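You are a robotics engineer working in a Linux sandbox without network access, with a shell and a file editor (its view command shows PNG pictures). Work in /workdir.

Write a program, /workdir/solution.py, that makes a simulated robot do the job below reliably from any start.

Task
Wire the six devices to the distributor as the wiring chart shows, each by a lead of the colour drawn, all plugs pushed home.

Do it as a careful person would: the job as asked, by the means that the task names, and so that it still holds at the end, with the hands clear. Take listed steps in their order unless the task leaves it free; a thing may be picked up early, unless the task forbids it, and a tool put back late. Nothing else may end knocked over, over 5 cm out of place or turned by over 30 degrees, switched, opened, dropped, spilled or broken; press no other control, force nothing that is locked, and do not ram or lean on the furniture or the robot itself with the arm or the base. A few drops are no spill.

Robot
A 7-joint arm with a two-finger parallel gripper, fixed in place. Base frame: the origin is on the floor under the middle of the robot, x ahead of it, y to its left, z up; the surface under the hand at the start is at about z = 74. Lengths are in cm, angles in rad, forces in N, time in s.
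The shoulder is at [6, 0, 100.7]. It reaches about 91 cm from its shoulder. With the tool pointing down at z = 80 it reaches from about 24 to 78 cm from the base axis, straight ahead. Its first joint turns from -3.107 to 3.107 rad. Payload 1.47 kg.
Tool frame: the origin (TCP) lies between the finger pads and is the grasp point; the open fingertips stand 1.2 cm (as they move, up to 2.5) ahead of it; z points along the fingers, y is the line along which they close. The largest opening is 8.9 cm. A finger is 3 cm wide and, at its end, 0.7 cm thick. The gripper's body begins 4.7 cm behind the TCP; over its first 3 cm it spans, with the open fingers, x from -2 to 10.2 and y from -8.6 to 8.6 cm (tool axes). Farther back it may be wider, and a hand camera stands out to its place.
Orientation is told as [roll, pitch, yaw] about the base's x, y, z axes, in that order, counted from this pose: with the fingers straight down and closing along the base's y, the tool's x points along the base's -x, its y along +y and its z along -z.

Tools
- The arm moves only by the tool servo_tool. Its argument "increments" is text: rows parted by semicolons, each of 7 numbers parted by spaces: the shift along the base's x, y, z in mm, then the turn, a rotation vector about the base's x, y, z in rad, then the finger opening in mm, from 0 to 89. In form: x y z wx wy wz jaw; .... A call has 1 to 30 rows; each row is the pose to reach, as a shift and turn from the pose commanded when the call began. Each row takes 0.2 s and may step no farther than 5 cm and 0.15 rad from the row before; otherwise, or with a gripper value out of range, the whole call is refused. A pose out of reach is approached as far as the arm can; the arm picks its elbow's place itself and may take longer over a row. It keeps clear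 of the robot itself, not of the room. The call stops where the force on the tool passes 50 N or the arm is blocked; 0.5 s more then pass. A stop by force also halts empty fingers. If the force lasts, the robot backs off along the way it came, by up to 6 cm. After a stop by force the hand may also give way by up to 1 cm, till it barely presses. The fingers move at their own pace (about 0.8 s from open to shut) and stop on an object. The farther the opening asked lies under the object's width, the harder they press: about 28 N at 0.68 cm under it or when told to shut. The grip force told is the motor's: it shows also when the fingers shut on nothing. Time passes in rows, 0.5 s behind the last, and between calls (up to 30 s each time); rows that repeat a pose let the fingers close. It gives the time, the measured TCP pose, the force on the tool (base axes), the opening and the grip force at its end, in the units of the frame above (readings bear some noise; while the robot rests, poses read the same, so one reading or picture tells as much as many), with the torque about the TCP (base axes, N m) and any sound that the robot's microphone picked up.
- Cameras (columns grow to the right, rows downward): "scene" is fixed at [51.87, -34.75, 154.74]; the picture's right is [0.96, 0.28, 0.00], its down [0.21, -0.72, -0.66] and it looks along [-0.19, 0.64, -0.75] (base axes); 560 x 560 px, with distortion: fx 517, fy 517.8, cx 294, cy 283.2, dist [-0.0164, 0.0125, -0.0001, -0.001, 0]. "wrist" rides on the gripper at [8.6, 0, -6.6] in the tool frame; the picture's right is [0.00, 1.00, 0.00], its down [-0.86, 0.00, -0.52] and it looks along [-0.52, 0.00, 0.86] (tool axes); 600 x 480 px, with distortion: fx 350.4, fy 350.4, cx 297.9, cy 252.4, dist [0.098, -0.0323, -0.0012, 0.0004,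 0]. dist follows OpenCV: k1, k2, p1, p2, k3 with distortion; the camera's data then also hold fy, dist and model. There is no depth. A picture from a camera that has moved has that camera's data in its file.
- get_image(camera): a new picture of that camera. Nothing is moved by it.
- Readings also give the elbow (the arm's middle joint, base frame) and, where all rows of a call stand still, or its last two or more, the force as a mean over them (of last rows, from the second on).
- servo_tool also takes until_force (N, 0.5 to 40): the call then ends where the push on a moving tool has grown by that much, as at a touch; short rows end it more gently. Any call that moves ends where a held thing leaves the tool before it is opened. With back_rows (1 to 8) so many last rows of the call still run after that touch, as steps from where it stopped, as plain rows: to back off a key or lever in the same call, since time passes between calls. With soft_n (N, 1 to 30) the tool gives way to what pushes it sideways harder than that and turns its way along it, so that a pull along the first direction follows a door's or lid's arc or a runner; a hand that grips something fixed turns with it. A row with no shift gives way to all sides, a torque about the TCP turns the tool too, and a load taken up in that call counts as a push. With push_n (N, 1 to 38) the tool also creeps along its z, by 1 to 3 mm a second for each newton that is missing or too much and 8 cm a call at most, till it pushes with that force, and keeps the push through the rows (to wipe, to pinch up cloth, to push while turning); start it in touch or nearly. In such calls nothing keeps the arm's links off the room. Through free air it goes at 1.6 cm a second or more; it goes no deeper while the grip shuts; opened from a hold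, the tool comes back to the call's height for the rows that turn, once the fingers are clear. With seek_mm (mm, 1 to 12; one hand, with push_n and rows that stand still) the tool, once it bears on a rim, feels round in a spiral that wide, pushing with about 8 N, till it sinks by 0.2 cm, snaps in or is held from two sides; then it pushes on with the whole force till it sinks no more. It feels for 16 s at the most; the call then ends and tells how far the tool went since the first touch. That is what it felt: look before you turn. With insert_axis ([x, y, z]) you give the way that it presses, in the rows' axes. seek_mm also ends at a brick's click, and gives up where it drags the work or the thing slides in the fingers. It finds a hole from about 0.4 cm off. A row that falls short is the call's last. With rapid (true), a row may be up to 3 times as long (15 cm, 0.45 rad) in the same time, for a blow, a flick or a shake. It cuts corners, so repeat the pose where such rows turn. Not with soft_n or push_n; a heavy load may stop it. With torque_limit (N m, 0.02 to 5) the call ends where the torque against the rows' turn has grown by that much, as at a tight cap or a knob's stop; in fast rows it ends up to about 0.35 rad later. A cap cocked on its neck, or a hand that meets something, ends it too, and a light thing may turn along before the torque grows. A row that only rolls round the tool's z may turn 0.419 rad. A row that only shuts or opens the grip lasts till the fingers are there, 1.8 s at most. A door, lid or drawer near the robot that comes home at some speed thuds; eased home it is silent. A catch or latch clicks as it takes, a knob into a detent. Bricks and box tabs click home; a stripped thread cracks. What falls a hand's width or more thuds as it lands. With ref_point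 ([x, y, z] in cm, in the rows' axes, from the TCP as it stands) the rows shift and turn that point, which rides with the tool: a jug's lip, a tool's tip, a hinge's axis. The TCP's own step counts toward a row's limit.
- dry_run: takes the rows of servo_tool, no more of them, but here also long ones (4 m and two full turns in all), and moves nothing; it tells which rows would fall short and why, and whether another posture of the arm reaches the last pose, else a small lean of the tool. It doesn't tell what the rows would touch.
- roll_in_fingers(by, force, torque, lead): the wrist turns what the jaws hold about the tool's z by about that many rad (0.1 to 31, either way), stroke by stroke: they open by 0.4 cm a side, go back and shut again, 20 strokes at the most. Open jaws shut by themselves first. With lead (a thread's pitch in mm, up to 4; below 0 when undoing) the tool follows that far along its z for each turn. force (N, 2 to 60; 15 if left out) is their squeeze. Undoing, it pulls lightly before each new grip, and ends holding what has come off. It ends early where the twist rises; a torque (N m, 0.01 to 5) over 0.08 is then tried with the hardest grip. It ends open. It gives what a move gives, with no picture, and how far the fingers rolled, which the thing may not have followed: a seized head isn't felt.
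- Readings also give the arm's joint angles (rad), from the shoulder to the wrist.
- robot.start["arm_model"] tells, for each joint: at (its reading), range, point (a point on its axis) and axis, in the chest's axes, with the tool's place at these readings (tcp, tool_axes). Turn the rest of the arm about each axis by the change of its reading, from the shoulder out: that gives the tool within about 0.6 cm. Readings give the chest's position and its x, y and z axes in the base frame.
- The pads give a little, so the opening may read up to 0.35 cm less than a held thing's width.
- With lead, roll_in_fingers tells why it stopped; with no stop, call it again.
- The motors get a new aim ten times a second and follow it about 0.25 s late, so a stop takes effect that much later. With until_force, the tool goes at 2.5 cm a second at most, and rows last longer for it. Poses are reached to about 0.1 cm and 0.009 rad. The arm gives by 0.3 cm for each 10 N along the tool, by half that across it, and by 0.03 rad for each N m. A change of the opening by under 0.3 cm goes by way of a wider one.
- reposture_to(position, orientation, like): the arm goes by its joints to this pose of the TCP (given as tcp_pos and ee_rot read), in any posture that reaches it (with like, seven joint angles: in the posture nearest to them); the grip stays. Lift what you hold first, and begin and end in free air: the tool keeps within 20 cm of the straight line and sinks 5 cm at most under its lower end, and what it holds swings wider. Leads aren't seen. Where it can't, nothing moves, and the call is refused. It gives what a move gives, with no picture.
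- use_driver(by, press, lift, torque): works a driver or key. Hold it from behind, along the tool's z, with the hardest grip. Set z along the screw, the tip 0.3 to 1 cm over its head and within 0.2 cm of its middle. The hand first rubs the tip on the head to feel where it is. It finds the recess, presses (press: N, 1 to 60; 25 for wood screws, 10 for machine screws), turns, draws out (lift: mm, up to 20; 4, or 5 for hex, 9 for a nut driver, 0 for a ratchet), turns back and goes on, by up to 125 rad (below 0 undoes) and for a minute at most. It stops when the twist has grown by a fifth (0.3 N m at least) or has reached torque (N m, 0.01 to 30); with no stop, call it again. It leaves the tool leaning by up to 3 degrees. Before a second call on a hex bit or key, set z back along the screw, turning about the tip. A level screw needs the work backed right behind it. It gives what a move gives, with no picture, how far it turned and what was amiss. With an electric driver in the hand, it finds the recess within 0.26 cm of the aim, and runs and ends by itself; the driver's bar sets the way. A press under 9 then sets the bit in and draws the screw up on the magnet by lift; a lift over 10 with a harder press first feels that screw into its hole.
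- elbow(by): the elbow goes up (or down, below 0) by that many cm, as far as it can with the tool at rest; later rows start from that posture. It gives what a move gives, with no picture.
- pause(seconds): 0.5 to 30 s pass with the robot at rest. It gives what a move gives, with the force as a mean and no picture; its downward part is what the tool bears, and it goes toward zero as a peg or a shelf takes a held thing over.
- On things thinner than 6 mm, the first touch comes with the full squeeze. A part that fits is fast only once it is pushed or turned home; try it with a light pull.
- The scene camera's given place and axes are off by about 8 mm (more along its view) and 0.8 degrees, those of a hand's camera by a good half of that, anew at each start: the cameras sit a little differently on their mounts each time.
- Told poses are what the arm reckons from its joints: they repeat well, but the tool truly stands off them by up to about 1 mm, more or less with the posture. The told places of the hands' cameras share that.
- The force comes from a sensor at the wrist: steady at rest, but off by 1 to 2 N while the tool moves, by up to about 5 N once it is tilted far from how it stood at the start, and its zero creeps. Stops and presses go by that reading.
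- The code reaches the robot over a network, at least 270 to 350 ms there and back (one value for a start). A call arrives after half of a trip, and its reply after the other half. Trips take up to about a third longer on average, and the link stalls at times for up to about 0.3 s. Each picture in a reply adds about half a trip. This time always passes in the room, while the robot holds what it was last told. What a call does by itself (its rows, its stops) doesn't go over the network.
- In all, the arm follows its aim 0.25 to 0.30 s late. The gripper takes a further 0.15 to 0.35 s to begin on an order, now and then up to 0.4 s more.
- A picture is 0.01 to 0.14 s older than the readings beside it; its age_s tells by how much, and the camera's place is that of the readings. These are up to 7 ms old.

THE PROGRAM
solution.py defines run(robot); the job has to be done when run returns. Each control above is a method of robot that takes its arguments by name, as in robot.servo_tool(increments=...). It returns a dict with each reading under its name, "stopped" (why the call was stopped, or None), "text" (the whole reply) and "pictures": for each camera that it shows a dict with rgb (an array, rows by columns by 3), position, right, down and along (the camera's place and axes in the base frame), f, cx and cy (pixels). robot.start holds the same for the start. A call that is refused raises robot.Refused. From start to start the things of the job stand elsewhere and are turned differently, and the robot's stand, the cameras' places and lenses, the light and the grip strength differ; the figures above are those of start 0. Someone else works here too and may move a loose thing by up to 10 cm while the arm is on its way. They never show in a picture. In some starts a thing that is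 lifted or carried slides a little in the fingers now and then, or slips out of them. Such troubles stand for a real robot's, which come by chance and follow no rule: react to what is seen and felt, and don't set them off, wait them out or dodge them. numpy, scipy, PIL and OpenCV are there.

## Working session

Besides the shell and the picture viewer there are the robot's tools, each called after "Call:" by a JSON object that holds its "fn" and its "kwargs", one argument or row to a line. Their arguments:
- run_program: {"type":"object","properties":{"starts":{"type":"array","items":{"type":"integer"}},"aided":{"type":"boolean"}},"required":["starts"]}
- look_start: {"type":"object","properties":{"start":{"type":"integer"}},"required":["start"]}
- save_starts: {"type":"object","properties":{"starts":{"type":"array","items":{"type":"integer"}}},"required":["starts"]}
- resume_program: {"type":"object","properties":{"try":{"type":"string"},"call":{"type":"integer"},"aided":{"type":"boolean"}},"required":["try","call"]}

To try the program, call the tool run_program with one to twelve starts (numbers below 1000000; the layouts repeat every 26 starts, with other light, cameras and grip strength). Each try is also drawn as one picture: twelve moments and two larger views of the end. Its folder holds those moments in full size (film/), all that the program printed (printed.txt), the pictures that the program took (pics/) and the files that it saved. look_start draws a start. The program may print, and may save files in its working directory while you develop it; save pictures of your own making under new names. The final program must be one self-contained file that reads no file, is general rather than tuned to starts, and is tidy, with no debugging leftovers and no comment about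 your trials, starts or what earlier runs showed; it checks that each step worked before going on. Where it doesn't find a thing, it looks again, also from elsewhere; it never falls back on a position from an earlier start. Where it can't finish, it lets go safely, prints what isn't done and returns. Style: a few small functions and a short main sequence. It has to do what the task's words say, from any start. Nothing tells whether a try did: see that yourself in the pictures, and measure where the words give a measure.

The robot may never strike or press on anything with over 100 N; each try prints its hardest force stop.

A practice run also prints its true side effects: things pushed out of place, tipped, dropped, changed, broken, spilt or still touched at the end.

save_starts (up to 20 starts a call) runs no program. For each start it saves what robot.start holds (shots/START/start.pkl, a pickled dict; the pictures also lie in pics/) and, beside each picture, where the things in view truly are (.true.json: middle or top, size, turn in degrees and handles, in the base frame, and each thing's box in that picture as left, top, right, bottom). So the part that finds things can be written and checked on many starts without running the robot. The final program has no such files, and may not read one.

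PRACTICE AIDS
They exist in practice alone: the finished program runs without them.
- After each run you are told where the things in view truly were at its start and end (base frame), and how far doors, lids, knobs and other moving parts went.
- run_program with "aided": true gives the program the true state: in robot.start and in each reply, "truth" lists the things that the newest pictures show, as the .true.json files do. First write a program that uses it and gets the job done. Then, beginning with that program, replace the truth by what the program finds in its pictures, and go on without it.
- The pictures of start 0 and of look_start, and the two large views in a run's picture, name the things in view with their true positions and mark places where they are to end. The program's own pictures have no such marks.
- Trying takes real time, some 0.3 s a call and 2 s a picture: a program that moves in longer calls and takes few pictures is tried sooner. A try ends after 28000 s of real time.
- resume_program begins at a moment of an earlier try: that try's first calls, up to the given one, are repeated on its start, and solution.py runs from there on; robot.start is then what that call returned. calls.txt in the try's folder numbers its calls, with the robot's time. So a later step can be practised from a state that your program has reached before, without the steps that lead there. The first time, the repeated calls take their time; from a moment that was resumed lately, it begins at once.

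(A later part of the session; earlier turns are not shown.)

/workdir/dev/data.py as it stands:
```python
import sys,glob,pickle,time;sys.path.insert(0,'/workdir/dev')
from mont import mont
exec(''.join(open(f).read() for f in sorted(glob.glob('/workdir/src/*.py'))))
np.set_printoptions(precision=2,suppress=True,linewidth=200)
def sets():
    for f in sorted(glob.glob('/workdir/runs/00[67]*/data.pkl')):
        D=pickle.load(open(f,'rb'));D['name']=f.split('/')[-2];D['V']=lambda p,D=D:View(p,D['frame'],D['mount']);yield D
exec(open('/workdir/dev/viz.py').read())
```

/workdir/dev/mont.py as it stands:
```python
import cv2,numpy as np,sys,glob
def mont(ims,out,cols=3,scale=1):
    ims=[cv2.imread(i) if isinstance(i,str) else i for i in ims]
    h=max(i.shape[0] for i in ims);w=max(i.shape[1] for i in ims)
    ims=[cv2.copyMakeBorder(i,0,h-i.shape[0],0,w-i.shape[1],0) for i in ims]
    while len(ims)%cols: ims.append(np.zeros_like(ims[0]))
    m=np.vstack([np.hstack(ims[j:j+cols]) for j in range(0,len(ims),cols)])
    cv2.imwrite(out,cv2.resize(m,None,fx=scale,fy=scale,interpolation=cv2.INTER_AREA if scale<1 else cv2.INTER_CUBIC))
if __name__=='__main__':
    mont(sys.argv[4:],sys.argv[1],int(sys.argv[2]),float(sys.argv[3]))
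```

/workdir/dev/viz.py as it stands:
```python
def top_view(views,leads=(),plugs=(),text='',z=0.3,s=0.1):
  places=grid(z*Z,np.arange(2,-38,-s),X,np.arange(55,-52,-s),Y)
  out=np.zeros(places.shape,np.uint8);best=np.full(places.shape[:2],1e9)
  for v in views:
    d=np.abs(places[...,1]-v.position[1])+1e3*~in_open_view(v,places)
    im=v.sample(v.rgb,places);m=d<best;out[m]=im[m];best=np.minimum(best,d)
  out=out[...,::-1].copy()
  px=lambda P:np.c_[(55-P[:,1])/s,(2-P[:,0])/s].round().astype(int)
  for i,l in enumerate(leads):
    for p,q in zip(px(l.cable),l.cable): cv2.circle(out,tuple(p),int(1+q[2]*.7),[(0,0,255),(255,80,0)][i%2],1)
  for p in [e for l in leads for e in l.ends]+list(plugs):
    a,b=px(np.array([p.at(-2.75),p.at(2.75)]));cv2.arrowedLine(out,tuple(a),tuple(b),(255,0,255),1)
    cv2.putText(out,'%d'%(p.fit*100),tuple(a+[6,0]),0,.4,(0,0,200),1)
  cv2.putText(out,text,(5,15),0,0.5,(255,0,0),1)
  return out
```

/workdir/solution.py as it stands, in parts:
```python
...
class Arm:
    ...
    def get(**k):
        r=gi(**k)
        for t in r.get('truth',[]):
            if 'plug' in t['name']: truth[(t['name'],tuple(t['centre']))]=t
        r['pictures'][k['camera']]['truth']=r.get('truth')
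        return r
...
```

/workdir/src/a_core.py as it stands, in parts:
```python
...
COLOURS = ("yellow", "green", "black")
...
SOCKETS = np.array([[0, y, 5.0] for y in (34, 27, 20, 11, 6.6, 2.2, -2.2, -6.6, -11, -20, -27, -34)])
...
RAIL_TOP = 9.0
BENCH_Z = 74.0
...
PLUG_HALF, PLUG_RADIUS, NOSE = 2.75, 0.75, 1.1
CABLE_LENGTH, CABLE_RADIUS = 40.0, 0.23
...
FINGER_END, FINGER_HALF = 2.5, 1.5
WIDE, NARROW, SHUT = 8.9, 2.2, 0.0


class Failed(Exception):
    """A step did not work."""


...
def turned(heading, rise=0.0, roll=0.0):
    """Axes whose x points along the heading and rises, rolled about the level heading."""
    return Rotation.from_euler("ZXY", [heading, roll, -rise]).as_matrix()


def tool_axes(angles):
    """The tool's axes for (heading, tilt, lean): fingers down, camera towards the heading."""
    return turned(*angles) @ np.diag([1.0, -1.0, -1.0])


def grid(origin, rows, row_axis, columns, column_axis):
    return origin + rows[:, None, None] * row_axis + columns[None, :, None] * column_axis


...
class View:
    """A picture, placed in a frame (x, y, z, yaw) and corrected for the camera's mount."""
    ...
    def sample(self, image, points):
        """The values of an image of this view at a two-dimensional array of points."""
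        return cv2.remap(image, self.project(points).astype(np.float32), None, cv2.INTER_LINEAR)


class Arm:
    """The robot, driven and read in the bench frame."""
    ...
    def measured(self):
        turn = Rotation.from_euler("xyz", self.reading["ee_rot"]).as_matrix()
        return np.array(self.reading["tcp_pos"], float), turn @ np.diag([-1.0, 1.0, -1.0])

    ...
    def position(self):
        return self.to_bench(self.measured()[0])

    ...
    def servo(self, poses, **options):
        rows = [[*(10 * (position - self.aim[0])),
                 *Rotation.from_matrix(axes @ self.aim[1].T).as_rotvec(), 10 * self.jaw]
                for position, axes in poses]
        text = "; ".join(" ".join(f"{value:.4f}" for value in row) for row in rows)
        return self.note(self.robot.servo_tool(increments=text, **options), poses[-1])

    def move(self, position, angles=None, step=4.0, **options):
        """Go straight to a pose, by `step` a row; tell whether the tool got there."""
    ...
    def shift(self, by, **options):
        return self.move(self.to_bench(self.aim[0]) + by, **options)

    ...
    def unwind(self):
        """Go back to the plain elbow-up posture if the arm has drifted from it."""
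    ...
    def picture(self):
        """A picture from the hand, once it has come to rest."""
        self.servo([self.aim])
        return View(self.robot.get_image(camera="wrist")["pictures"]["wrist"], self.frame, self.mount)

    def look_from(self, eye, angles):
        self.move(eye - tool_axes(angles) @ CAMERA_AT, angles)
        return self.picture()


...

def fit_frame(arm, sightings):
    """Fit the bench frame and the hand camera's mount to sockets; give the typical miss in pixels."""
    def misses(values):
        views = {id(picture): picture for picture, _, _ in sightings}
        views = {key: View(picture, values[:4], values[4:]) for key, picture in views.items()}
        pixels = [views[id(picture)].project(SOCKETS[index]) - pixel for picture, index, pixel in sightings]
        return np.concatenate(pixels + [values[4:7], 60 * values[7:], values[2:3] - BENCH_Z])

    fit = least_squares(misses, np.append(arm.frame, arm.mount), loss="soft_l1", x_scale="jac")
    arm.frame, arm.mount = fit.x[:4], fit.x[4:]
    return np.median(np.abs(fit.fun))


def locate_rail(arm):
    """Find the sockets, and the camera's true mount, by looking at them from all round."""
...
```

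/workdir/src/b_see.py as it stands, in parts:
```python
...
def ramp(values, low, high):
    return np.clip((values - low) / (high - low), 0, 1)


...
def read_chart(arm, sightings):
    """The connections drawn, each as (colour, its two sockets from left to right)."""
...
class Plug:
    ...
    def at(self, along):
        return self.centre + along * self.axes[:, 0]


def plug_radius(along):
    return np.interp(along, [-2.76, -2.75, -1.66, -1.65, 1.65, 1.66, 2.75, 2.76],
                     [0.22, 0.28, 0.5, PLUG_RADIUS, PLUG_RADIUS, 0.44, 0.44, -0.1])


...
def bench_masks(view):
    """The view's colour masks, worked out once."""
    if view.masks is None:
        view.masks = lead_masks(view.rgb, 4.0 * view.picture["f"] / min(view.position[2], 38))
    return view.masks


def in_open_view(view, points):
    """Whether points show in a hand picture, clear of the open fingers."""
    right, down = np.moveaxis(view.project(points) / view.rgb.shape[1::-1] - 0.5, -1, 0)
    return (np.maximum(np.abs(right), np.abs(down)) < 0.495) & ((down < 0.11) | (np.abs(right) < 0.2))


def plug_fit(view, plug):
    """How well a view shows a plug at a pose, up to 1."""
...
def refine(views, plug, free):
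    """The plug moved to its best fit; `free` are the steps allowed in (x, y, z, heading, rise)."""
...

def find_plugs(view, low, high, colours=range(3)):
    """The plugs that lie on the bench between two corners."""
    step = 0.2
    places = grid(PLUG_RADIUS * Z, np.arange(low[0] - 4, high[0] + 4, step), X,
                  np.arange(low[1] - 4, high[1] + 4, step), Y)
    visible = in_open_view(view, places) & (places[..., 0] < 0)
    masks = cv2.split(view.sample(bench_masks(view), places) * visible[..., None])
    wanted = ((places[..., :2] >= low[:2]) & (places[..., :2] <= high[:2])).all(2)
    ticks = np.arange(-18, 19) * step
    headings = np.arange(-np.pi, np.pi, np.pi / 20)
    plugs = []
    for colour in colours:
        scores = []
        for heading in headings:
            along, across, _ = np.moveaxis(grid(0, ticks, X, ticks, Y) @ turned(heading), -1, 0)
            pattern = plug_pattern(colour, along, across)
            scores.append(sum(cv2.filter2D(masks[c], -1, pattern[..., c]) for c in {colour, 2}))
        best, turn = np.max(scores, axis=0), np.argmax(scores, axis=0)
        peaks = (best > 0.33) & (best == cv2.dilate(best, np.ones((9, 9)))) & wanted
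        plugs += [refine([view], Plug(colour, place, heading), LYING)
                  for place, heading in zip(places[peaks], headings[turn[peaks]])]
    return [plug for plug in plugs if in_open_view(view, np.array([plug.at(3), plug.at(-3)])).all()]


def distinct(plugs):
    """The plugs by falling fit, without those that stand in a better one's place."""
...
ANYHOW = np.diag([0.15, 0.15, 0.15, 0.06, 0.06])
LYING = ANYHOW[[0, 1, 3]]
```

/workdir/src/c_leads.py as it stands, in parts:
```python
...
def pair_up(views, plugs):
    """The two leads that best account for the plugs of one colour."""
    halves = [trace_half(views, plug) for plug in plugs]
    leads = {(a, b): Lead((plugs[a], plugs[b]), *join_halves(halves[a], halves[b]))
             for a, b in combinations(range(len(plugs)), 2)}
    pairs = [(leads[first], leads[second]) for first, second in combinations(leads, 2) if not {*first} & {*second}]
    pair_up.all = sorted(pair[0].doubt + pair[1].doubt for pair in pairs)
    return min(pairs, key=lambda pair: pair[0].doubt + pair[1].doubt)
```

View /workdir/tmp/m1.png

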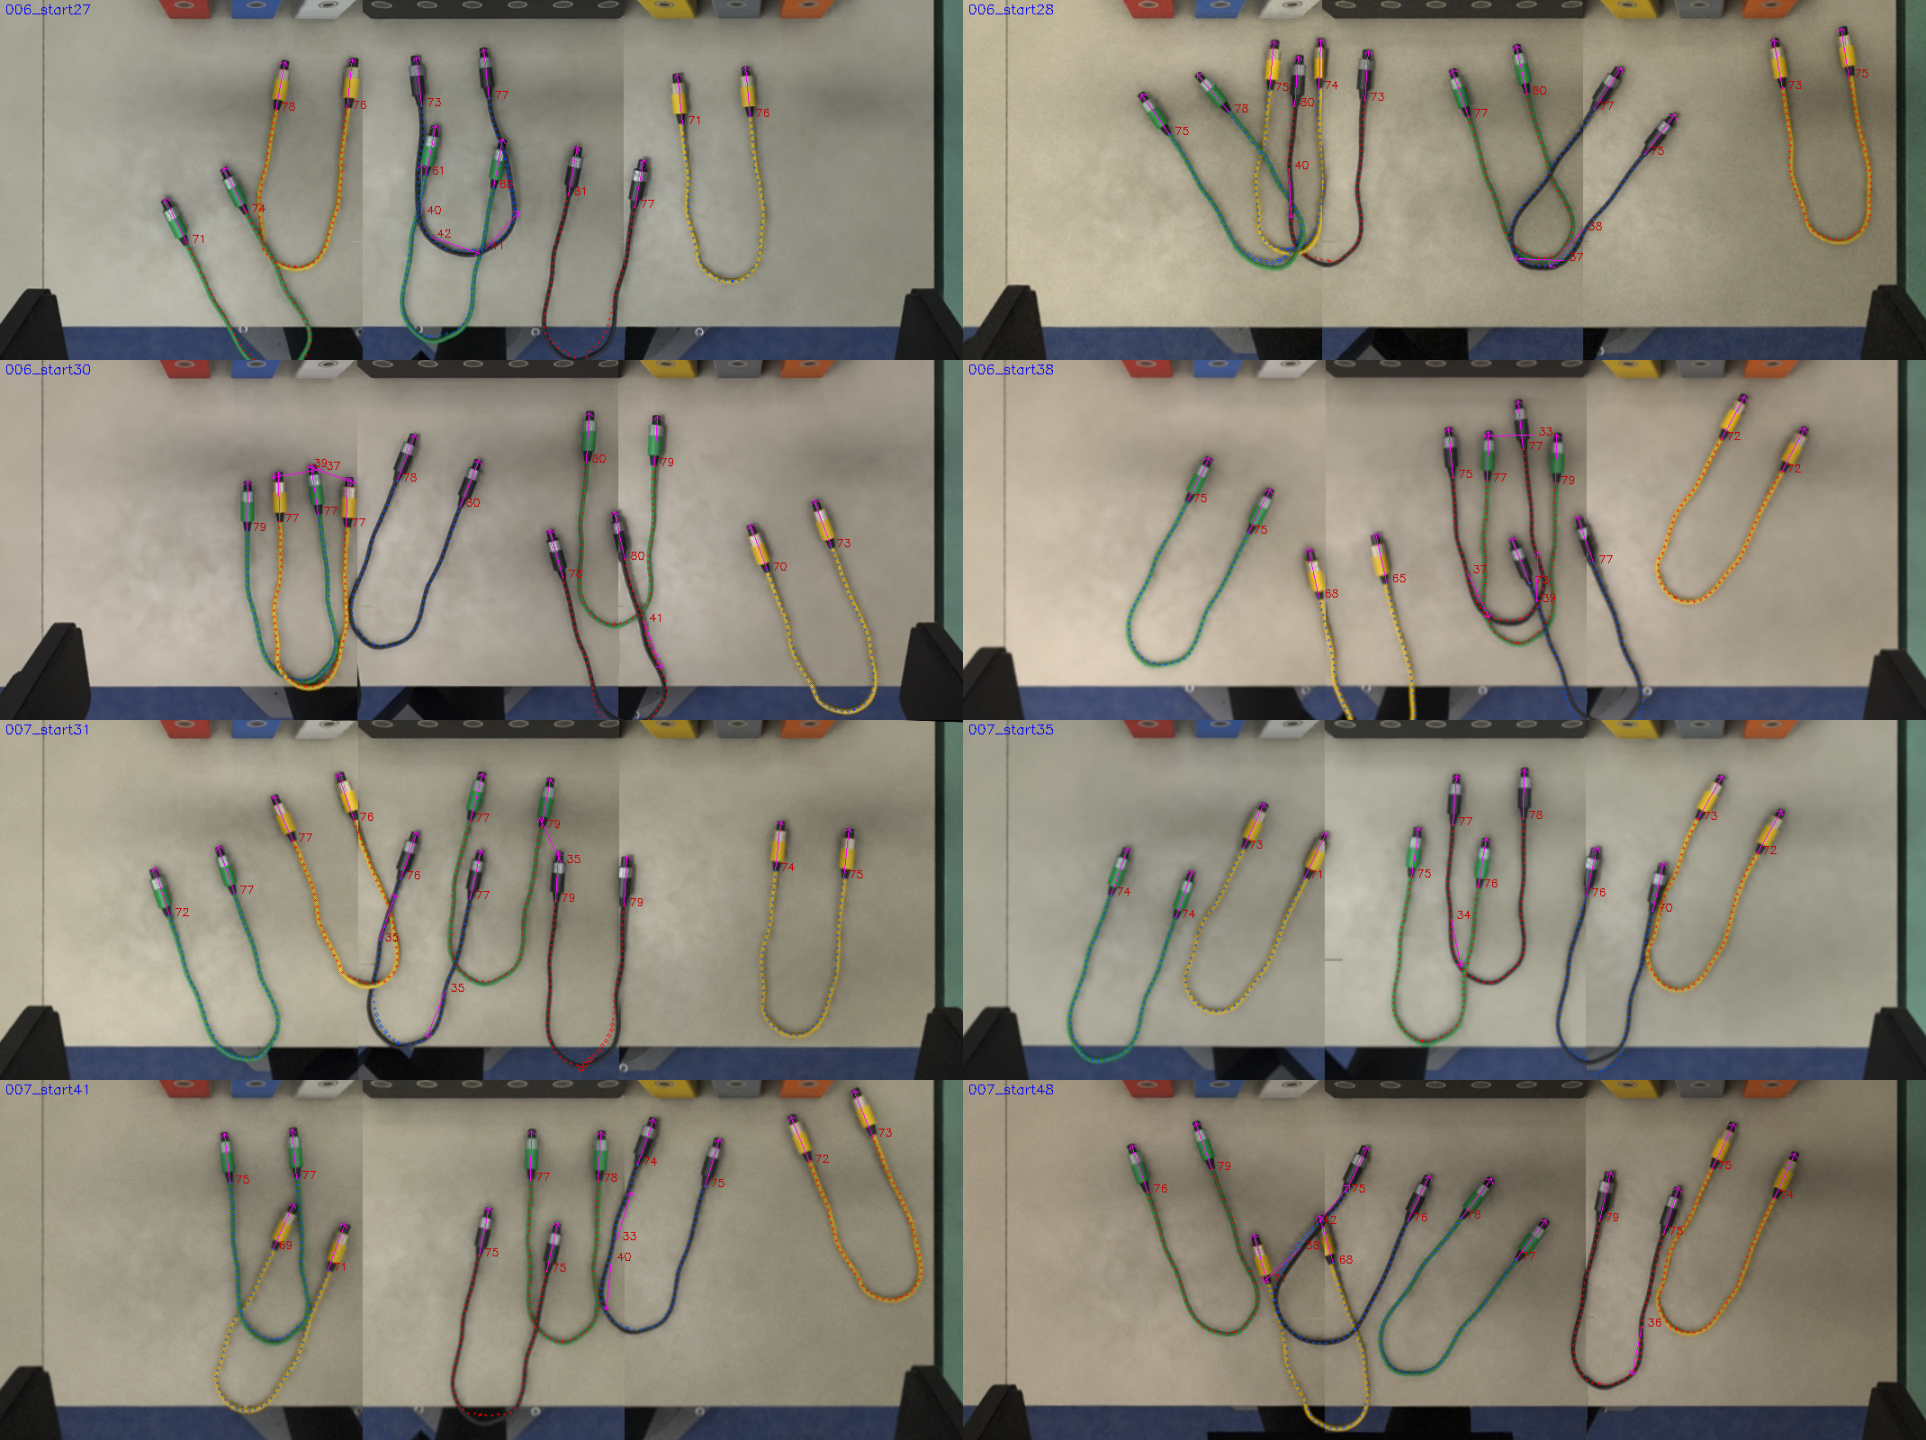

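```bash
cd /workdir && python3 - <<'E'
s=open('src/a_core.py').read()
s=s.replace("WIDE, NARROW, SHUT = 8.9, 2.2, 0.0\n","""WIDE, NARROW, SHUT = 8.9, 2.2, 0.0
HAND = np.array([*product(np.arange(-2, 11.5, 0.5), (-5, 5), [-4.7]), *product((-2, 2), (-8.6, 8.6), [-4.7]),
                 *product((-1.5, 1.5), (-2, 2), (-2, 0, 2.5))])
HAND_LENGTH, WRIST_OFFSET, ARM_LENGTH = 24.7, 7.6, 63.0
TRAVEL_Z, CARRY_Z = 12.0, 8.5
""")
s=s.replace("def fit_frame(arm, sightings):","def fit_frame(arm, sightings, felt=None):")
s=s.replace("        return np.concatenate(pixels + [values[4:7], 60 * values[7:], values[2:3] - BENCH_Z])",
"        height = values[2:3] - BENCH_Z if felt is None else 100 * (values[2:3] - felt)\n        return np.concatenate(pixels + [values[4:7], 60 * values[7:], height])")
open('src/a_core.py','w').write(s)
s=open('src/c_leads.py').read()
s=s.replace("    pair_up.all = sorted(pair[0].doubt + pair[1].doubt for pair in pairs)\n","")
s+='''def loose_plugs(views, seated):
    """What may be loose plugs, the likeliest first."""
    found = distinct(plug for view in views for plug in find_plugs(view, view.position[1] + [-14, 14]))
    found = [refine([view for view in views if plug_in_view(view, plug)], plug, ANYHOW) for plug in found]
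    return [plug for plug in distinct(seated + found) if plug.socket is None and plug.fit > 0.3]


def survey(arm, seated):
    """Look over the bench and find the six leads."""
    for x, z, tilt in ((-11, 38, 0.3), (-15, 33, 0.42), (-7, 33, 0.2)):
        arm.grip(WIDE)
        arm.unwind()
        views = [arm.look_from([x, y, z], [0, tilt, 0]) for y in np.linspace(1, -1, 5) * np.copysign(36, arm.position[1])]
        plugs = seated + loose_plugs(views, seated)
        ends = [[plug for plug in plugs if plug.colour == colour][:4] for colour in range(3)]
        if all(len(four) == 4 for four in ends):
            leads = [lead for four in ends for lead in pair_up(views, four)]
            LOG("survey", views=views, leads=leads, plugs=plugs)
            if max(lead.doubt for lead in leads) < 45:
                return leads
        else:
            LOG("survey", views=views, leads=[], plugs=plugs)
    raise Failed("not all leads could be made out")


'''
open('src/c_leads.py','w').write(s)
s=open('src/b_see.py').read()
old=s[s.index("def find_plugs"):s.index("    ticks = np.arange(-18")]
s=s.replace(old,'''def plug_in_view(view, plug):
    return in_open_view(view, np.array([plug.at(3), plug.at(-3)])).all()


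def find_plugs(view, strip):
    """The plugs that lie on a strip of the bench, between two values of y."""
    step = 0.2
    places = grid(PLUG_RADIUS * Z, np.arange(-36, 2, step), X, np.arange(strip[0] - 3, strip[1] + 3, step), Y)
    visible = in_open_view(view, places) & (places[..., 0] < 0)
    masks = cv2.split(view.sample(bench_masks(view), places) * visible[..., None])
    wanted = (places[..., 1] > strip[0]) & (places[..., 1] < strip[1])
''').replace("for colour in colours:\n        scores","for colour in range(3):\n        scores").replace("if in_open_view(view, np.array([plug.at(3), plug.at(-3)])).all()]","if plug_in_view(view, plug)]")
open('src/b_see.py','w').write(s)
E
cat > src/d_hand.py <<'E'
# ---------------------------------------------------------------- handling

@dataclass
class Grip:
    """How the tool stands to a plug: tilted and leaning, with the TCP ahead of its centre and above it."""
    tilt: float
    lean: float
    offset: np.ndarray

    def pose(self, plug):
        return (plug.centre + turned(plug.heading, plug.rise, self.lean) @ self.offset,
                np.array([plug.heading, plug.rise + self.tilt, self.lean]))


def seated_plug(colour, socket):
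    return Plug(colour, SOCKETS[socket] - (PLUG_HALF - NOSE) * X, 0.0, socket=socket)


def possible(arm, tcp, angles):
    """Whether the arm reaches a pose with its hand clear of the rail."""
    axes = tool_axes(angles)
    wrist = (tcp - arm.shoulder) @ axes - HAND_LENGTH * Z
    x, _, z = (tcp + HAND @ axes.T).T
    return (np.hypot(np.hypot(*wrist[:2]) - WRIST_OFFSET, wrist[2]) < ARM_LENGTH
            and ((x < -0.3) | (z > RAIL_TOP + 0.4)).all())


def choose_grip(arm, plug, goal):
    """The most upright grip that serves at a plug and at its goal, or None."""
    for tilt, lean in sorted(product(np.arange(0.05, 0.52, 0.05), (0, -0.1, 0.1, -0.2, 0.2)),
                             key=lambda pair: pair[0] + 2 * abs(pair[1])):
        ahead = FINGER_END * np.sin(tilt) + FINGER_HALF * np.cos(tilt)
        below = FINGER_END * np.cos(tilt) + FINGER_HALF * np.sin(tilt) + 1.6 * abs(lean)
        grip = Grip(tilt, lean, np.array([1.15 - ahead, 0, below - PLUG_RADIUS + 0.12]))
        if possible(arm, *grip.pose(plug)) and possible(arm, *grip.pose(goal)):
            return grip
    return None


def rise_clear(arm):
    arm.shift(max(TRAVEL_Z - arm.position[2], 0) * Z, step=2.0)


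def feel_bench(arm, leads):
    """The bench's height in the base frame, by a light touch on a free spot."""
    things = np.vstack([outline(lead) for lead in leads])[:, :3]
    spots = np.array(list(product(np.arange(-25, -13), np.arange(-30, 31), [0])))
    spot = max(spots, key=lambda spot: min(np.linalg.norm(things - spot, axis=1).min(), 4.5) - abs(spot[1]) / 100)
    arm.jaw = NARROW
    arm.move(spot + TRAVEL_Z * Z, np.zeros(3))
    arm.move(spot + (FINGER_END + 0.9) * Z, step=2.0)
    touched = not arm.shift(-1.8 * Z, step=0.07, until_force=4)
    arm.servo([arm.aim] * 2)
    height = arm.frame[2] + arm.position[2] - FINGER_END
    LOG("bench", "%s %.2f f%s" % (spot, height - arm.frame[2], arm.force))
    rise_clear(arm)
    if not touched:
        raise Failed("the bench is not where it was seen")
    return height


def look_closely(arm, plug, grip):
    """The plug's exact pose from two near views, or None if it is no longer there."""
    views = [arm.look_from(plug.centre * [1, 1, 0] + turned(plug.heading) @ [2.5, side, 20.5],
                           [plug.heading, max(grip.tilt, 0.15), grip.lean]) for side in (-4, 4)]
    seen = refine(views, plug, ANYHOW)
    LOG("close", "%s %.2f %.2f fit %.2f>%.2f" % (seen.centre - plug.centre * [1, 1, 0], seen.heading - plug.heading, seen.rise, plug.fit, seen.fit), views=views, plug=seen)
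    if seen.centre[2] < PLUG_RADIUS + 0.15 and abs(seen.rise) < 0.07:
        seen = refine(views, replace(seen, centre=np.append(seen.centre[:2], PLUG_RADIUS), rise=0), LYING)
    return seen if plug_fit(views[-1], seen) > 0.6 * plug.fit else None


def holding(arm):
    return abs(arm.gap - 2 * PLUG_RADIUS) < 0.15


def let_go(arm):
    arm.grip(NARROW)
    rise_clear(arm)


def pick(arm, plug, grip):
    """Take hold of a plug; give the grip as it turned out, or None."""
    tcp, angles = grip.pose(plug)
    arm.jaw = NARROW
    arm.move(np.append(tcp[:2], TRAVEL_Z), angles)
    arm.grip(NARROW)
    if arm.move(tcp + 1.8 * Z, step=0.5, until_force=6):
        arm.move(tcp, step=0.15, until_force=5)
    LOG("down", "%s f%s" % (arm.position - tcp, arm.force))
    if arm.position[2] < tcp[2] + 0.5:
        arm.grip(SHUT)
        LOG("shut", "gap %.2f %s f%s" % (arm.gap, arm.position - tcp, arm.force))
        if holding(arm):
            return replace(grip, offset=(arm.position - plug.centre) @ turned(plug.heading, plug.rise, grip.lean) * [1, 0, 1])
    let_go(arm)
    return None


def carry(arm, grip, goal):
    """Take the held plug over the other leads to above a goal; tell whether it is still held."""
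    tcp, angles = grip.pose(replace(goal, centre=np.append(goal.centre[:2], CARRY_Z)))
    arm.shift((tcp[2] - arm.position[2]) * Z, step=1.5)
    LOG("up", "gap %.2f f%s" % (arm.gap, arm.force))
    if holding(arm):
        arm.move(tcp, angles, step=2.0)
    LOG("over", "gap %.2f f%s" % (arm.gap, arm.force))
    return holding(arm)


def relax(arm, free):
    """Give way till the tool feels the force that it felt when free."""
    for _ in range(4):
        load = arm.force - free
        if np.linalg.norm(load) > 2:
            arm.shift(load * [0.02, 0.02, 0.025])


def push_home(arm, grip, goal):
    """Push the held plug into its socket; tell whether it snapped in."""
    tcp, angles = grip.pose(goal)
    arm.move(tcp - 2.4 * X, angles, step=1.0)
    arm.move(tcp - 1.6 * X)
    free, arm.sounds = arm.force, ""
    arm.move(tcp + 0.6 * X, step=0.1, until_force=15)
    LOG("push", "%s f%s free%s %s" % (arm.position - tcp, arm.force, free, arm.sounds.split()))
    if "snap" not in arm.sounds:
        relax(arm, free)
        arm.servo([arm.aim] * 5, push_n=18, seek_mm=6, insert_axis=turned(arm.frame[3])[:, 0].tolist())
        arm.aim = arm.measured()
        LOG("SEEK", "%s f%s %s %s" % (arm.position - tcp, arm.force, arm.sounds.split(), arm.reading["stopped"]))
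    relax(arm, free)
    LOG("relaxed", "%s f%s %s" % (arm.position - tcp, arm.force, arm.sounds.split()))
    return "snap" in arm.sounds and "pop" not in arm.sounds


def put_down(arm, grip, place):
    if carry(arm, grip, place):
        arm.move(grip.pose(place)[0] + 0.2 * Z, step=0.3, until_force=5)
    let_go(arm)


def plug_in(arm, plug, goal):
    """Move a loose plug into its socket; tell whether it sits there."""
    grip = choose_grip(arm, plug, goal)
    plug = grip and look_closely(arm, plug, grip)
    grip = plug and pick(arm, plug, grip)
    if not grip:
        return False
    LOG("held", views=[arm.picture()], grip=grip, arm=arm)
    before = replace(goal, centre=goal.at(-2.4))
    if carry(arm, grip, before):
        LOG("held", views=[arm.picture()], grip=grip, arm=arm)
        if push_home(arm, grip, goal):
            let_go(arm)
            return True
        arm.move(*grip.pose(before), step=0.5)
    put_down(arm, grip, plug)
    return False


E
cat > src/e_main.py <<'E'
# ---------------------------------------------------------------- the order of work

def outline(lead, without=None):
    """Points (x, y, z, radius) along a lead, leaving out one end and the cable next to it."""
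    cable = lead.cable[10 * (without is lead.ends[0]):len(lead.cable) - 10 * (without is lead.ends[1])]
    plugs = [[*end.at(along), plug_radius(along)] for end in lead.ends if end is not without
             for along in np.linspace(-2.5, 2.5, 11)]
    return np.vstack([np.c_[cable, np.full(len(cable), CABLE_RADIUS)], plugs])


def clutter(plug, things):
    """How much of the things lies over a plug or where the fingers go down beside it."""
    along, across, _ = ((things[:, :3] - plug.centre) @ turned(plug.heading)).T
    room = np.abs(across) - things[:, 3]
    high = ramp(things[:, 2] + things[:, 3] - plug.centre[2], -0.2, 0.6)
    beside = ramp(room, 2.4, 1.4) * ramp(np.abs(along + 0.4), 2.8, 1.8) * (0.25 + 0.75 * high)
    over = ramp(room, 1.2, 0.6) * ramp(np.abs(along), 4.5, 3) * high
    return np.maximum(beside, over).sum()


def expected_cable(first, second):
    """Roughly how the cable will run between two plugs, as points with a radius."""
    t = np.linspace(0, 1, 58)[:, None]
    curves = [(1 - t) ** 2 * (1 + 2 * t) * first.at(-PLUG_HALF) + t ** 2 * (3 - 2 * t) * second.at(-PLUG_HALF)
              - bow * t * (1 - t) * ((1 - t) * first.axes[:, 0] + t * second.axes[:, 0]) for bow in range(20, 90, 5)]
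    curve = min(curves, key=lambda curve: abs(np.linalg.norm(np.diff(curve, axis=0), axis=1).sum() - CABLE_LENGTH))
    return np.c_[curve, np.full(len(curve), 1.0)]


def open_moves(leads, wiring):
    """(lead, plug, goal) for each loose plug, with the leads given to their nearest connections."""
    def way(lead, sockets):
        return sum(np.linalg.norm(end.centre - SOCKETS[socket]) ** 2 + 1e6 * (end.socket not in (None, socket))
                   for end, socket in zip(lead.ends, sockets))

    cost = [[min(way(lead, sockets), way(lead, sockets[::-1])) + 1e8 * (lead.ends[0].colour != colour)
             for colour, sockets in wiring] for lead in leads]
    moves = []
    for lead, index in zip(leads, linear_sum_assignment(cost)[1]):
        sockets = min(permutations(wiring[index][1]), key=lambda sockets: way(lead, sockets))
        moves += [(lead, end, seated_plug(end.colour, socket))
                  for end, socket in zip(lead.ends, sockets) if end.socket is None]
    return moves


def trouble(move, moves, leads):
    """How hard a move is now, and how much harder it makes the others."""
    lead, plug, goal = move
    partner = lead.ends[plug is lead.ends[0]]
    others = [other for _, other, _ in moves if other is not plug and other is not partner]
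    cable = expected_cable(goal, partner)
    covered = sum(min(clutter(other, cable), 3) - 0.3 * min(clutter(other, outline(lead)), 3) for other in others)
    crowded = clutter(plug, np.vstack([outline(other, plug) for other in leads]))
    return 3 * crowded + covered - 0.05 * plug.centre[0] + 0.02 * abs(plug.centre[1])


def wire_up(arm, seated):
    sightings = locate_rail(arm)
    wiring = read_chart(arm, sightings)
    fit_frame(arm, sightings, feel_bench(arm, survey(arm, seated)))
    LOG("frame", "%s %s" % (arm.frame, arm.mount))
    tries = [0] * len(SOCKETS)
    for _ in range(20):
        leads = survey(arm, seated)
        moves = open_moves(leads, wiring)
        if not moves:
            return
        lead, plug, goal = min(moves, key=lambda move: trouble(move, moves, leads) + 4 * tries[move[2].socket])
        LOG("MOVE", "%s %s h%.2f r%.2f -> %d clutter %.1f trouble %.1f" % (COLOURS[plug.colour], plug.centre, plug.heading, plug.rise, goal.socket, clutter(plug, np.vstack([outline(other, plug) for other in leads])), trouble((lead, plug, goal), moves, leads)), plug=plug, goal=goal)
        tries[goal.socket] += 1
        if plug_in(arm, plug, goal):
            seated.append(goal)
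    raise Failed("too many tries")


def run(robot):
    arm, seated = Arm(robot), []
    try:
        wire_up(arm, seated)
    except Failed as reason:
        print(f"Not done: {reason}")
E
cat > dev/log.py <<'E'
import pickle as _pk, time as _tm, traceback as _tb
exec(open('/workdir/dev/viz.py').read())
np.set_printoptions(precision=2,suppress=True,linewidth=200)
_L=[];_T=[];_R=[None];_I=[]
def LOG(kind,text='',**k):
    e=dict(kind=kind,text=text,call=_R[0].n)
    if 'views' in k:
        V=k.pop('views');e['pics']=[dict(v.picture,rgb=cv2.imencode('.png',v.rgb)[1]) for v in V];e['frame']=_A[0].frame;e['mount']=_A[0].mount
    if 'arm' in k:
        a=k.pop('arm');e['pos']=a.position;e['axes']=a.axes;e['gap']=a.gap
    def plain(x):
        if hasattr(x,'__dataclass_fields__'): return (type(x).__name__,{n:plain(v) for n,v in vars(x).items()})
        return [plain(y) for y in x] if isinstance(x,(list,tuple)) else x
    e.update({n:plain(v) for n,v in k.items()});_L.append(e)
    if kind=='survey':
        text+=' #%d doubt %s minfit %.2f'%(len(_I),np.array([l.doubt for l in k['leads']]).round(),min([p.fit for l in k['leads'] for p in l.ends],default=0))
        _I.append(top_view(V,k['leads'],[] if k['leads'] else k['plugs'],text))
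    if 'goal' in k and _I:
        a,b=[(int((55-p.centre[1])*10),int((2-p.centre[0])*10)) for p in (k['plug'],k['goal'])];cv2.arrowedLine(_I[-1],a,b,(255,255,255),1,tipLength=.05)
    if text: _T.append('%4d %s%s %s'%(_R[0].n,'' if kind in('MOVE','survey') else '   ',kind,text))
_run=run;_A=[None];_init=Arm.__init__
def _ini(s,r): _init(s,r);_A[0]=s
Arm.__init__=_ini
class _Rob:
    def __init__(s,r): s.r=r;s.n=0;s.start=r.start;s.Refused=r.Refused;s.heard=[];s.t=0
    def __getattr__(s,name):
        def call(**k):
            s.n+=1;r=getattr(s.r,name)(**k)
            if name=='get_image': r['pictures'][k['camera']]['truth']=r.get('truth')
            if r.get('heard'): s.heard.append(r['heard'])
            if r.get('heard') not in (None,'snap'): _T.append('%4d HEARD %s'%(s.n,r['heard']))
            if r.get('stopped') and not k.get('until_force') and not k.get('seek_mm'): _T.append('%4d STOPPED %s'%(s.n,r['stopped']))
            s.t=r.get('time_s',s.t)
            return r
        return call
def run(robot):
    _R[0]=_Rob(robot);t=_tm.time()
    try: _run(_R[0])
    except Exception: print(_tb.format_exc()[-700:])
    _pk.dump(_L,open('log.pkl','wb'));open('log.txt','w').write('\n'.join(_T)+'\n')
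    for i,im in enumerate(_I): cv2.imwrite('top%02d.jpg'%i,im)
    from collections import Counter
    print(dict(Counter(e['kind'] for e in _L if e['kind'].isupper())),dict(Counter(_R[0].heard)),'t',int(_R[0].t),int(_tm.time()-t))
E
cat >> dev/data.py <<'E'
def LOG(*a,**k): pass
def load(run):
    def back(x):
        if isinstance(x,tuple) and isinstance(x[0],str): return globals()[x[0]](**{n:back(v) for n,v in x[1].items() if n in globals()[x[0]].__dataclass_fields__})
        return [back(y) for y in x] if isinstance(x,list) else x
    L=pickle.load(open(glob.glob('/workdir/runs/%s/log.pkl'%run)[0],'rb'))
    for e in L:
        for k in list(e): e[k]=back(e[k])
        if 'pics' in e: e['views']=[View(dict(p,rgb=cv2.imdecode(p['rgb'],1)),e['frame'],e['mount']) for p in e['pics']]
    return L
E
cat > dev/build.sh <<'E'
cd /workdir; cat src/*.py dev/log.py > solution.py; python3 -c "exec(open('solution.py').read())"
E
sh dev/build.sh
```

```text
(no output)
```

Call:
{"fn": "run_program", "kwargs": {
  "starts": [21,31],
  "aided": true
}}

```text
start 21: the program ran to its end; ended at 104 s after 60 calls; force stops 0; side effects: none; picture: runs/008_start21/film.png
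truly, at the start (base frame, cm): yellow lead middle [35.6, 18.8, 74.4]; yellow plug middle [45.0, 28.4, 74.7], turned -58.0 degrees; yellow plug middle [47.6, 21.4, 74.8], turned -55.0 degrees; green lead middle [36.3, 46.1, 74.3]; green plug middle [49.2, 46.7, 74.7], turned -105.0 degrees; green plug middle [47.2, 39.3, 74.7], turned -105.0 degrees; black lead middle [34.7, -21.9, 74.5]; black plug middle [43.5, -12.5, 74.7], turned -56.0 degrees; black plug middle [47.2, -18.9, 74.7], turned -61.0 degrees; yellow lead middle [36.7, -30.3, 74.4]; yellow plug middle [48.9, -26.7, 74.7], turned -90.0 degrees; yellow plug middle [49.1, -34.3, 74.7], turned -90.0 degrees; black lead middle [36.1, 15.4, 74.5]; black plug middle [50.1, 15.5, 74.7], turned -99.0 degrees; black plug middle [45.7, 8.5, 74.7], turned -104.0 degrees; green lead middle [39.5, 1.8, 74.3]
truly, at the end (base frame, cm): yellow lead middle [35.6, 18.8, 74.4]; green lead middle [36.3, 46.1, 74.3]; green plug middle [49.2, 46.7, 74.7], turned -105.0 degrees; green plug middle [47.2, 39.3, 74.7], turned -105.0 degrees; black lead middle [34.7, -21.9, 74.5]; black plug middle [43.5, -12.5, 74.7], turned -56.0 degrees; black plug middle [47.2, -18.9, 74.7], turned -61.0 degrees; yellow lead middle [36.7, -30.3, 74.4]; yellow plug middle [48.9, -26.7, 74.7], turned -90.0 degrees; yellow plug middle [49.1, -34.3, 74.7], turned -90.0 degrees; black lead middle [36.1, 15.4, 74.5]; green lead middle [39.5, 1.8, 74.3]; green plug middle [52.2, 4.1, 74.7], turned -97.0 degrees; green plug middle [51.3, -3.4, 74.7], turned -97.0 degrees
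ngs, feel_bench(arm, survey(arm, seated)))
                                              ~~~~~~^^^^^^^^^^^^^
  File "solution.py", line 602, in survey
    LOG("survey", views=views, leads=leads, plugs=plugs)
    ~~~^^^^^^^^^^^^^^^^^^^^^^^^^^^^^^^^^^^^^^^^^^^^^^^^^
  File "solution.py", line 868, in LOG
    _I.append(top_view(V,k['leads'],[] if k['leads'] else k['plugs'],text))
              ~~~~~~~~^^^^^^^^^^^^^^^^^^^^^^^^^^^^^^^^^^^^^^^^^^^^^^^^^^^^
  File "<string>", line 10, in top_view
cv2.error: OpenCV(4.12.0) /io/opencv/modules/imgproc/src/drawing.cpp:1912: error: (-215:Assertion failed) radius >= 0 && thickness <= MAX_THICKNESS && 0 <= shift && shift <= XY_SHIFT in function 'circle'


{} {} t 103 74

start 31: the program ran to its end; ended at 159 s after 84 calls; force stops 0; side effects: none; picture: runs/008_start31/film.png
truly, at the start (base frame, cm): yellow lead middle [27.6, 34.4, 74.4]; yellow plug middle [29.4, 47.2, 74.7], turned -21.0 degrees; yellow plug middle [36.1, 44.0, 74.7], turned -26.0 degrees; green lead middle [12.0, 38.3, 74.3]; green plug middle [14.1, 51.1, 74.7], turned -26.0 degrees; green plug middle [20.9, 47.7, 74.7], turned -26.0 degrees; black lead middle [39.6, 10.1, 74.3]; black plug middle [46.4, 21.1, 74.7], turned -49.0 degrees; black plug middle [51.4, 15.4, 74.7], turned -49.0 degrees; yellow lead middle [58.9, -4.5, 74.3]; yellow plug middle [66.1, 6.2, 74.7], turned -51.0 degrees; yellow plug middle [70.9, 0.3, 74.7], turned -51.0 degrees; black lead middle [27.5, 24.9, 74.5]; black plug middle [36.3, 34.4, 74.8], turned -63.0 degrees; black plug middle [40.1, 27.7, 74.8], turned -57.0 degrees; green lead middle [38.6, 23.8, 74.3]
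truly, at the end (base frame, cm): yellow lead middle [27.6, 34.4, 74.4]; yellow plug middle [29.4, 47.2, 74.7], turned -21.0 degrees; yellow plug middle [36.1, 44.0, 74.7], turned -26.0 degrees; green lead middle [12.0, 38.3, 74.3]; green plug middle [14.1, 51.1, 74.7], turned -26.0 degrees; green plug middle [20.9, 47.7, 74.7], turned -26.0 degrees; black lead middle [39.6, 10.1, 74.3]; black plug middle [46.4, 21.1, 74.8], turned -49.0 degrees; black plug middle [51.4, 15.4, 74.7], turned -49.0 degrees; yellow lead middle [58.9, -4.5, 74.3]; yellow plug middle [66.1, 6.2, 74.7], turned -51.0 degrees; yellow plug middle [70.9, 0.3, 74.7], turned -51.0 degrees; black lead middle [27.5, 24.9, 74.5]; black plug middle [36.3, 34.4, 74.8], turned -63.0 degrees; black plug middle [40.1, 27.7, 74.8], turned -57.0 degrees; green lead middle [38.6, 23.8, 74.3]
 seated)
    ~~~~~~~^^^^^^^^^^^^^
  File "solution.py", line 834, in wire_up
    leads = survey(arm, seated)
  File "solution.py", line 602, in survey
    LOG("survey", views=views, leads=leads, plugs=plugs)
    ~~~^^^^^^^^^^^^^^^^^^^^^^^^^^^^^^^^^^^^^^^^^^^^^^^^^
  File "solution.py", line 868, in LOG
    _I.append(top_view(V,k['leads'],[] if k['leads'] else k['plugs'],text))
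              ~~~~~~~~^^^^^^^^^^^^^^^^^^^^^^^^^^^^^^^^^^^^^^^^^^^^^^^^^^^^
  File "<string>", line 10, in top_view
cv2.error: OpenCV(4.12.0) /io/opencv/modules/imgproc/src/drawing.cpp:1912: error: (-215:Assertion failed) radius >= 0 && thickness <= MAX_THICKNESS && 0 <= shift && shift <= XY_SHIFT in function 'circle'


{} {} t 158 109
```

```bash
cd /workdir && sed -i 's/int(1+q\[2\]\*.7)/max(1,int(1+q[2]*.7))/' dev/viz.py; cat runs/008*/log.txt; cat > /tmp/t.py <<'E'
exec(open('dev/data.py').read())
for r in ('008_start21','008_start31'):
  e=[e for e in load(r) if e['kind']=='survey'][-1]
  for p in e['plugs']: print(p.colour,p.centre,round(p.rise,2),round(p.fit,2),np.array([plug_fit(v,p) for v in e['views'] if plug_in_view(v,p)]))
E
python3 /tmp/t.py
```

```text
  43 survey  #0 doubt [  5.  15.   5.   5. 106.  15.] minfit 0.69
  45 survey  #0 doubt [  6.   6.   5.   6.  13. 106.] minfit 0.72
  62 survey  #1 doubt [ 6.  6.  5.  5. 24. 37.] minfit 0.72
  66    bench [-25  -8   0] 0.19 f[-0.71 -0.14  1.5 ]
  67    frame [52.4  36.8  74.31  0.79] [-0.26  0.1   0.9  -0.   -0.    0.  ]
2 [-34.28 -44.77   0.07] 0.99 0.83 [0.83]
2 [-35.14  25.99  -1.29] 1.0 0.83 [0.04 0.83]
2 [-34.22  46.28   0.21] 0.98 0.82 [0.82]
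2 [-34.87  18.12  -0.89] 1.03 0.82 [0.82]
2 [-33.96  35.34   0.62] 1.03 0.81 [0.81]
2 [-35.32 -22.96  -1.68] 1.02 0.81 [0.81]
1 [-10.86  35.3    0.68] 0.01 0.75 [0.78 0.72]
0 [ -8.96 -38.35   0.69] 0.03 0.75 [0.76 0.74]
2 [-7.97 11.53  0.66] 0.02 0.75 [0.78 0.71]
0 [-13.04  24.37   0.71] -0.0 0.75 [0.75 0.74]
1 [-8.9  42.67  0.62] 0.02 0.74 [0.78 0.7 ]
2 [-10.85 -22.91   0.63] 0.01 0.73 [0.79 0.79 0.61]
0 [ -9.13 -30.7    0.67] 0.01 0.73 [0.77 0.68]
0 [-10.46  17.41   0.81] -0.04 0.72 [0.75 0.77 0.65]
2 [-12.36   4.51   0.64] 0.0 0.72 [0.78 0.76 0.6 ]
1 [-6.77 -7.44  0.65] 0.02 0.71 [0.76 0.66]
1 [-5.88  0.11  0.7 ] 0.02 0.71 [0.72 0.75 0.65]
2 [-14.54 -16.52   0.63] 0.01 0.69 [0.8  0.7  0.57]
2 [-33.8  -25.77   0.1 ] 0.85 0.48 [ 0.48 -0.03]
2 [-33.65  20.97   0.31] 0.87 0.48 [0.48]
2 [-33.79  38.08   0.13] 0.89 0.48 [0.48]
2 [-33.64 -37.38   0.25] 0.87 0.48 [0.48]
2 [-33.93  31.62  -0.06] 0.87 0.47 [0.47]
2 [-33.76 -31.     0.11] 0.86 0.47 [0.47]
2 [-33.69 -46.81   0.26] 0.83 0.47 [0.47]
2 [-33.77 -39.39   0.11] 0.88 0.47 [0.47]
2 [-33.67  34.07   0.34] 0.88 0.47 [0.47]
2 [-30.52 -27.6    0.22] 0.5 0.45 [0.45]
2 [ -9.32 -49.19   0.75] 0.01 0.43 [0.43]
2 [ -4.87 -49.17   0.76] 0.01 0.42 [0.42]
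2 [-34.93  -6.14   0.72] -0.18 0.42 [0.42]
2 [-34.2    3.83   1.95] 0.64 0.42 [0.42]
2 [-35.08 -17.65   0.98] 0.25 0.41 [0.41]
2 [-15.49 -49.4    0.24] -0.18 0.41 [0.41]
2 [-28.49 -25.14   0.68] 0.13 0.41 [0.41]
2 [-25.27 -29.43  -4.8 ] -0.01 0.4 [0.  0.4]
2 [-35.15  27.74   0.75] 0.0 0.39 [0.39]
2 [-35.55  12.07   1.81] -0.2 0.38 [0.38]
2 [-27.25   9.53   0.67] 0.1 0.38 [0.36 0.41]
2 [-26.24  15.79   0.64] 0.12 0.37 [0.37]
2 [-34.17 -24.49   0.56] 0.07 0.36 [0.35]
2 [-20.96   7.05   0.35] -0.02 0.33 [0.33 0.33]
2 [-13.    12.67   0.37] -0.03 0.33 [0.33 0.33 0.33]
2 [-18.85 -27.21   0.03] -0.06 0.31 [0.29 0.34]
2 [-34.2  -16.85   0.26] 1.01 0.81 [0.81]
2 [-34.42 -21.68  -0.08] 1.01 0.79 [0.79]
2 [-34.87  43.7   -0.89] 0.99 0.78 [0.78]
2 [-34.2   37.45   0.22] 1.0 0.78 [0.78]
2 [-34.2  -39.12   0.23] 1.0 0.77 [0.77]
2 [-34.66  40.09  -0.52] 1.0 0.77 [0.77]
2 [-32.67  33.35   3.25] 1.0 0.77 [0.77]
1 [-14.59  29.93   0.69] -0.0 0.75 [0.73 0.77]
1 [-7.19 -5.58  0.7 ] 0.0 0.75 [0.72 0.79 0.73]
0 [-12.73 -38.99   0.7 ] -0.0 0.74 [0.74 0.74]
2 [-15.34  -6.89   0.63] -0.0 0.74 [0.69 0.79 0.74]
1 [-6.49  2.13  0.66] 0.0 0.74 [0.7  0.78 0.74]
0 [-11.91 -31.43   0.65] -0.0 0.74 [0.72 0.75]
0 [-6.43 16.6   0.67] 0.0 0.73 [0.69 0.76 0.74]
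1 [-17.01  37.13   0.71] 0.0 0.72 [0.69 0.75]
0 [-8.83 23.61  0.64] 0.01 0.72 [0.66 0.74 0.76]
2 [-15.11   2.19   0.62] -0.01 0.71 [0.62 0.77 0.74]
2 [-13.01   9.64   0.66] -0.04 0.71 [0.61 0.75 0.79 0.69]
2 [-15.81 -14.48   0.67] 0.01 0.7 [0.6  0.72 0.79]
2 [-33.44 -48.74   1.62] 0.66 0.47 [0.47]
2 [-33.8  -35.86   0.18] 0.86 0.47 [0.47]
2 [-33.69 -32.1    0.32] 0.85 0.46 [0.46]
2 [-33.88 -18.69   0.13] 0.87 0.46 [0.46]
2 [-33.65  46.89   0.31] 0.82 0.46 [0.46]
2 [-33.62 -46.24   0.47] 0.82 0.46 [0.46]
2 [-35.91  27.42   0.13] 0.4 0.46 [0.36 0.56]
2 [-34.1  -13.57   0.12] 0.59 0.46 [0.46]
2 [-34.84  16.43   0.93] 0.3 0.44 [0.44]
2 [ -2.42 -49.27   0.75] 0.01 0.44 [0.44]
2 [-34.46  24.89   1.27] 0.22 0.44 [0.44]
2 [ -7.48 -49.27   0.87] 0.37 0.44 [0.44]
2 [-17.47 -49.28   0.75] 0.0 0.43 [0.43]
2 [-21.67 -49.28   0.75] 0.0 0.43 [0.43]
2 [-34.3   12.15   0.03] 0.32 0.43 [0.4  0.46]
2 [-12.62 -49.29   0.78] 0.02 0.42 [0.42]
2 [-33.75   8.93   1.11] 0.06 0.4 [0.4 0.4]
2 [-36.17   0.34   0.79] -0.01 0.38 [0.38]
2 [-35.52  20.12   0.82] 0.08 0.38 [0.38]
2 [-35.65  31.81   0.8 ] 0.15 0.37 [0.37]
2 [-34.46   7.93  -0.97] 0.76 0.37 [0.29 0.44]
2 [-34.2  -25.62   0.  ] 0.44 0.36 [0.36 0.36]
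1 [-11.22  -6.09   0.54] 0.01 0.36 [0.35 0.37 0.36]
2 [-34.1  -29.06   0.24] 0.36 0.36 [0.36 0.36]
2 [-34.06  -8.14   0.65] 0.12 0.35 [0.37 0.34]
2 [-35.18  -2.52   0.76] 0.01 0.34 [0.34]
2 [-24.58   4.63   0.47] 0.03 0.34 [0.34 0.34]
2 [-34.56  -9.28   1.33] 0.51 0.33 [0.33 0.33]
2 [-23.02  12.56   0.26] -0.03 0.31 [0.33 0.3 ]
2 [-25.1   -6.34   0.25] -0.02 0.31 [0.32 0.3 ]
```

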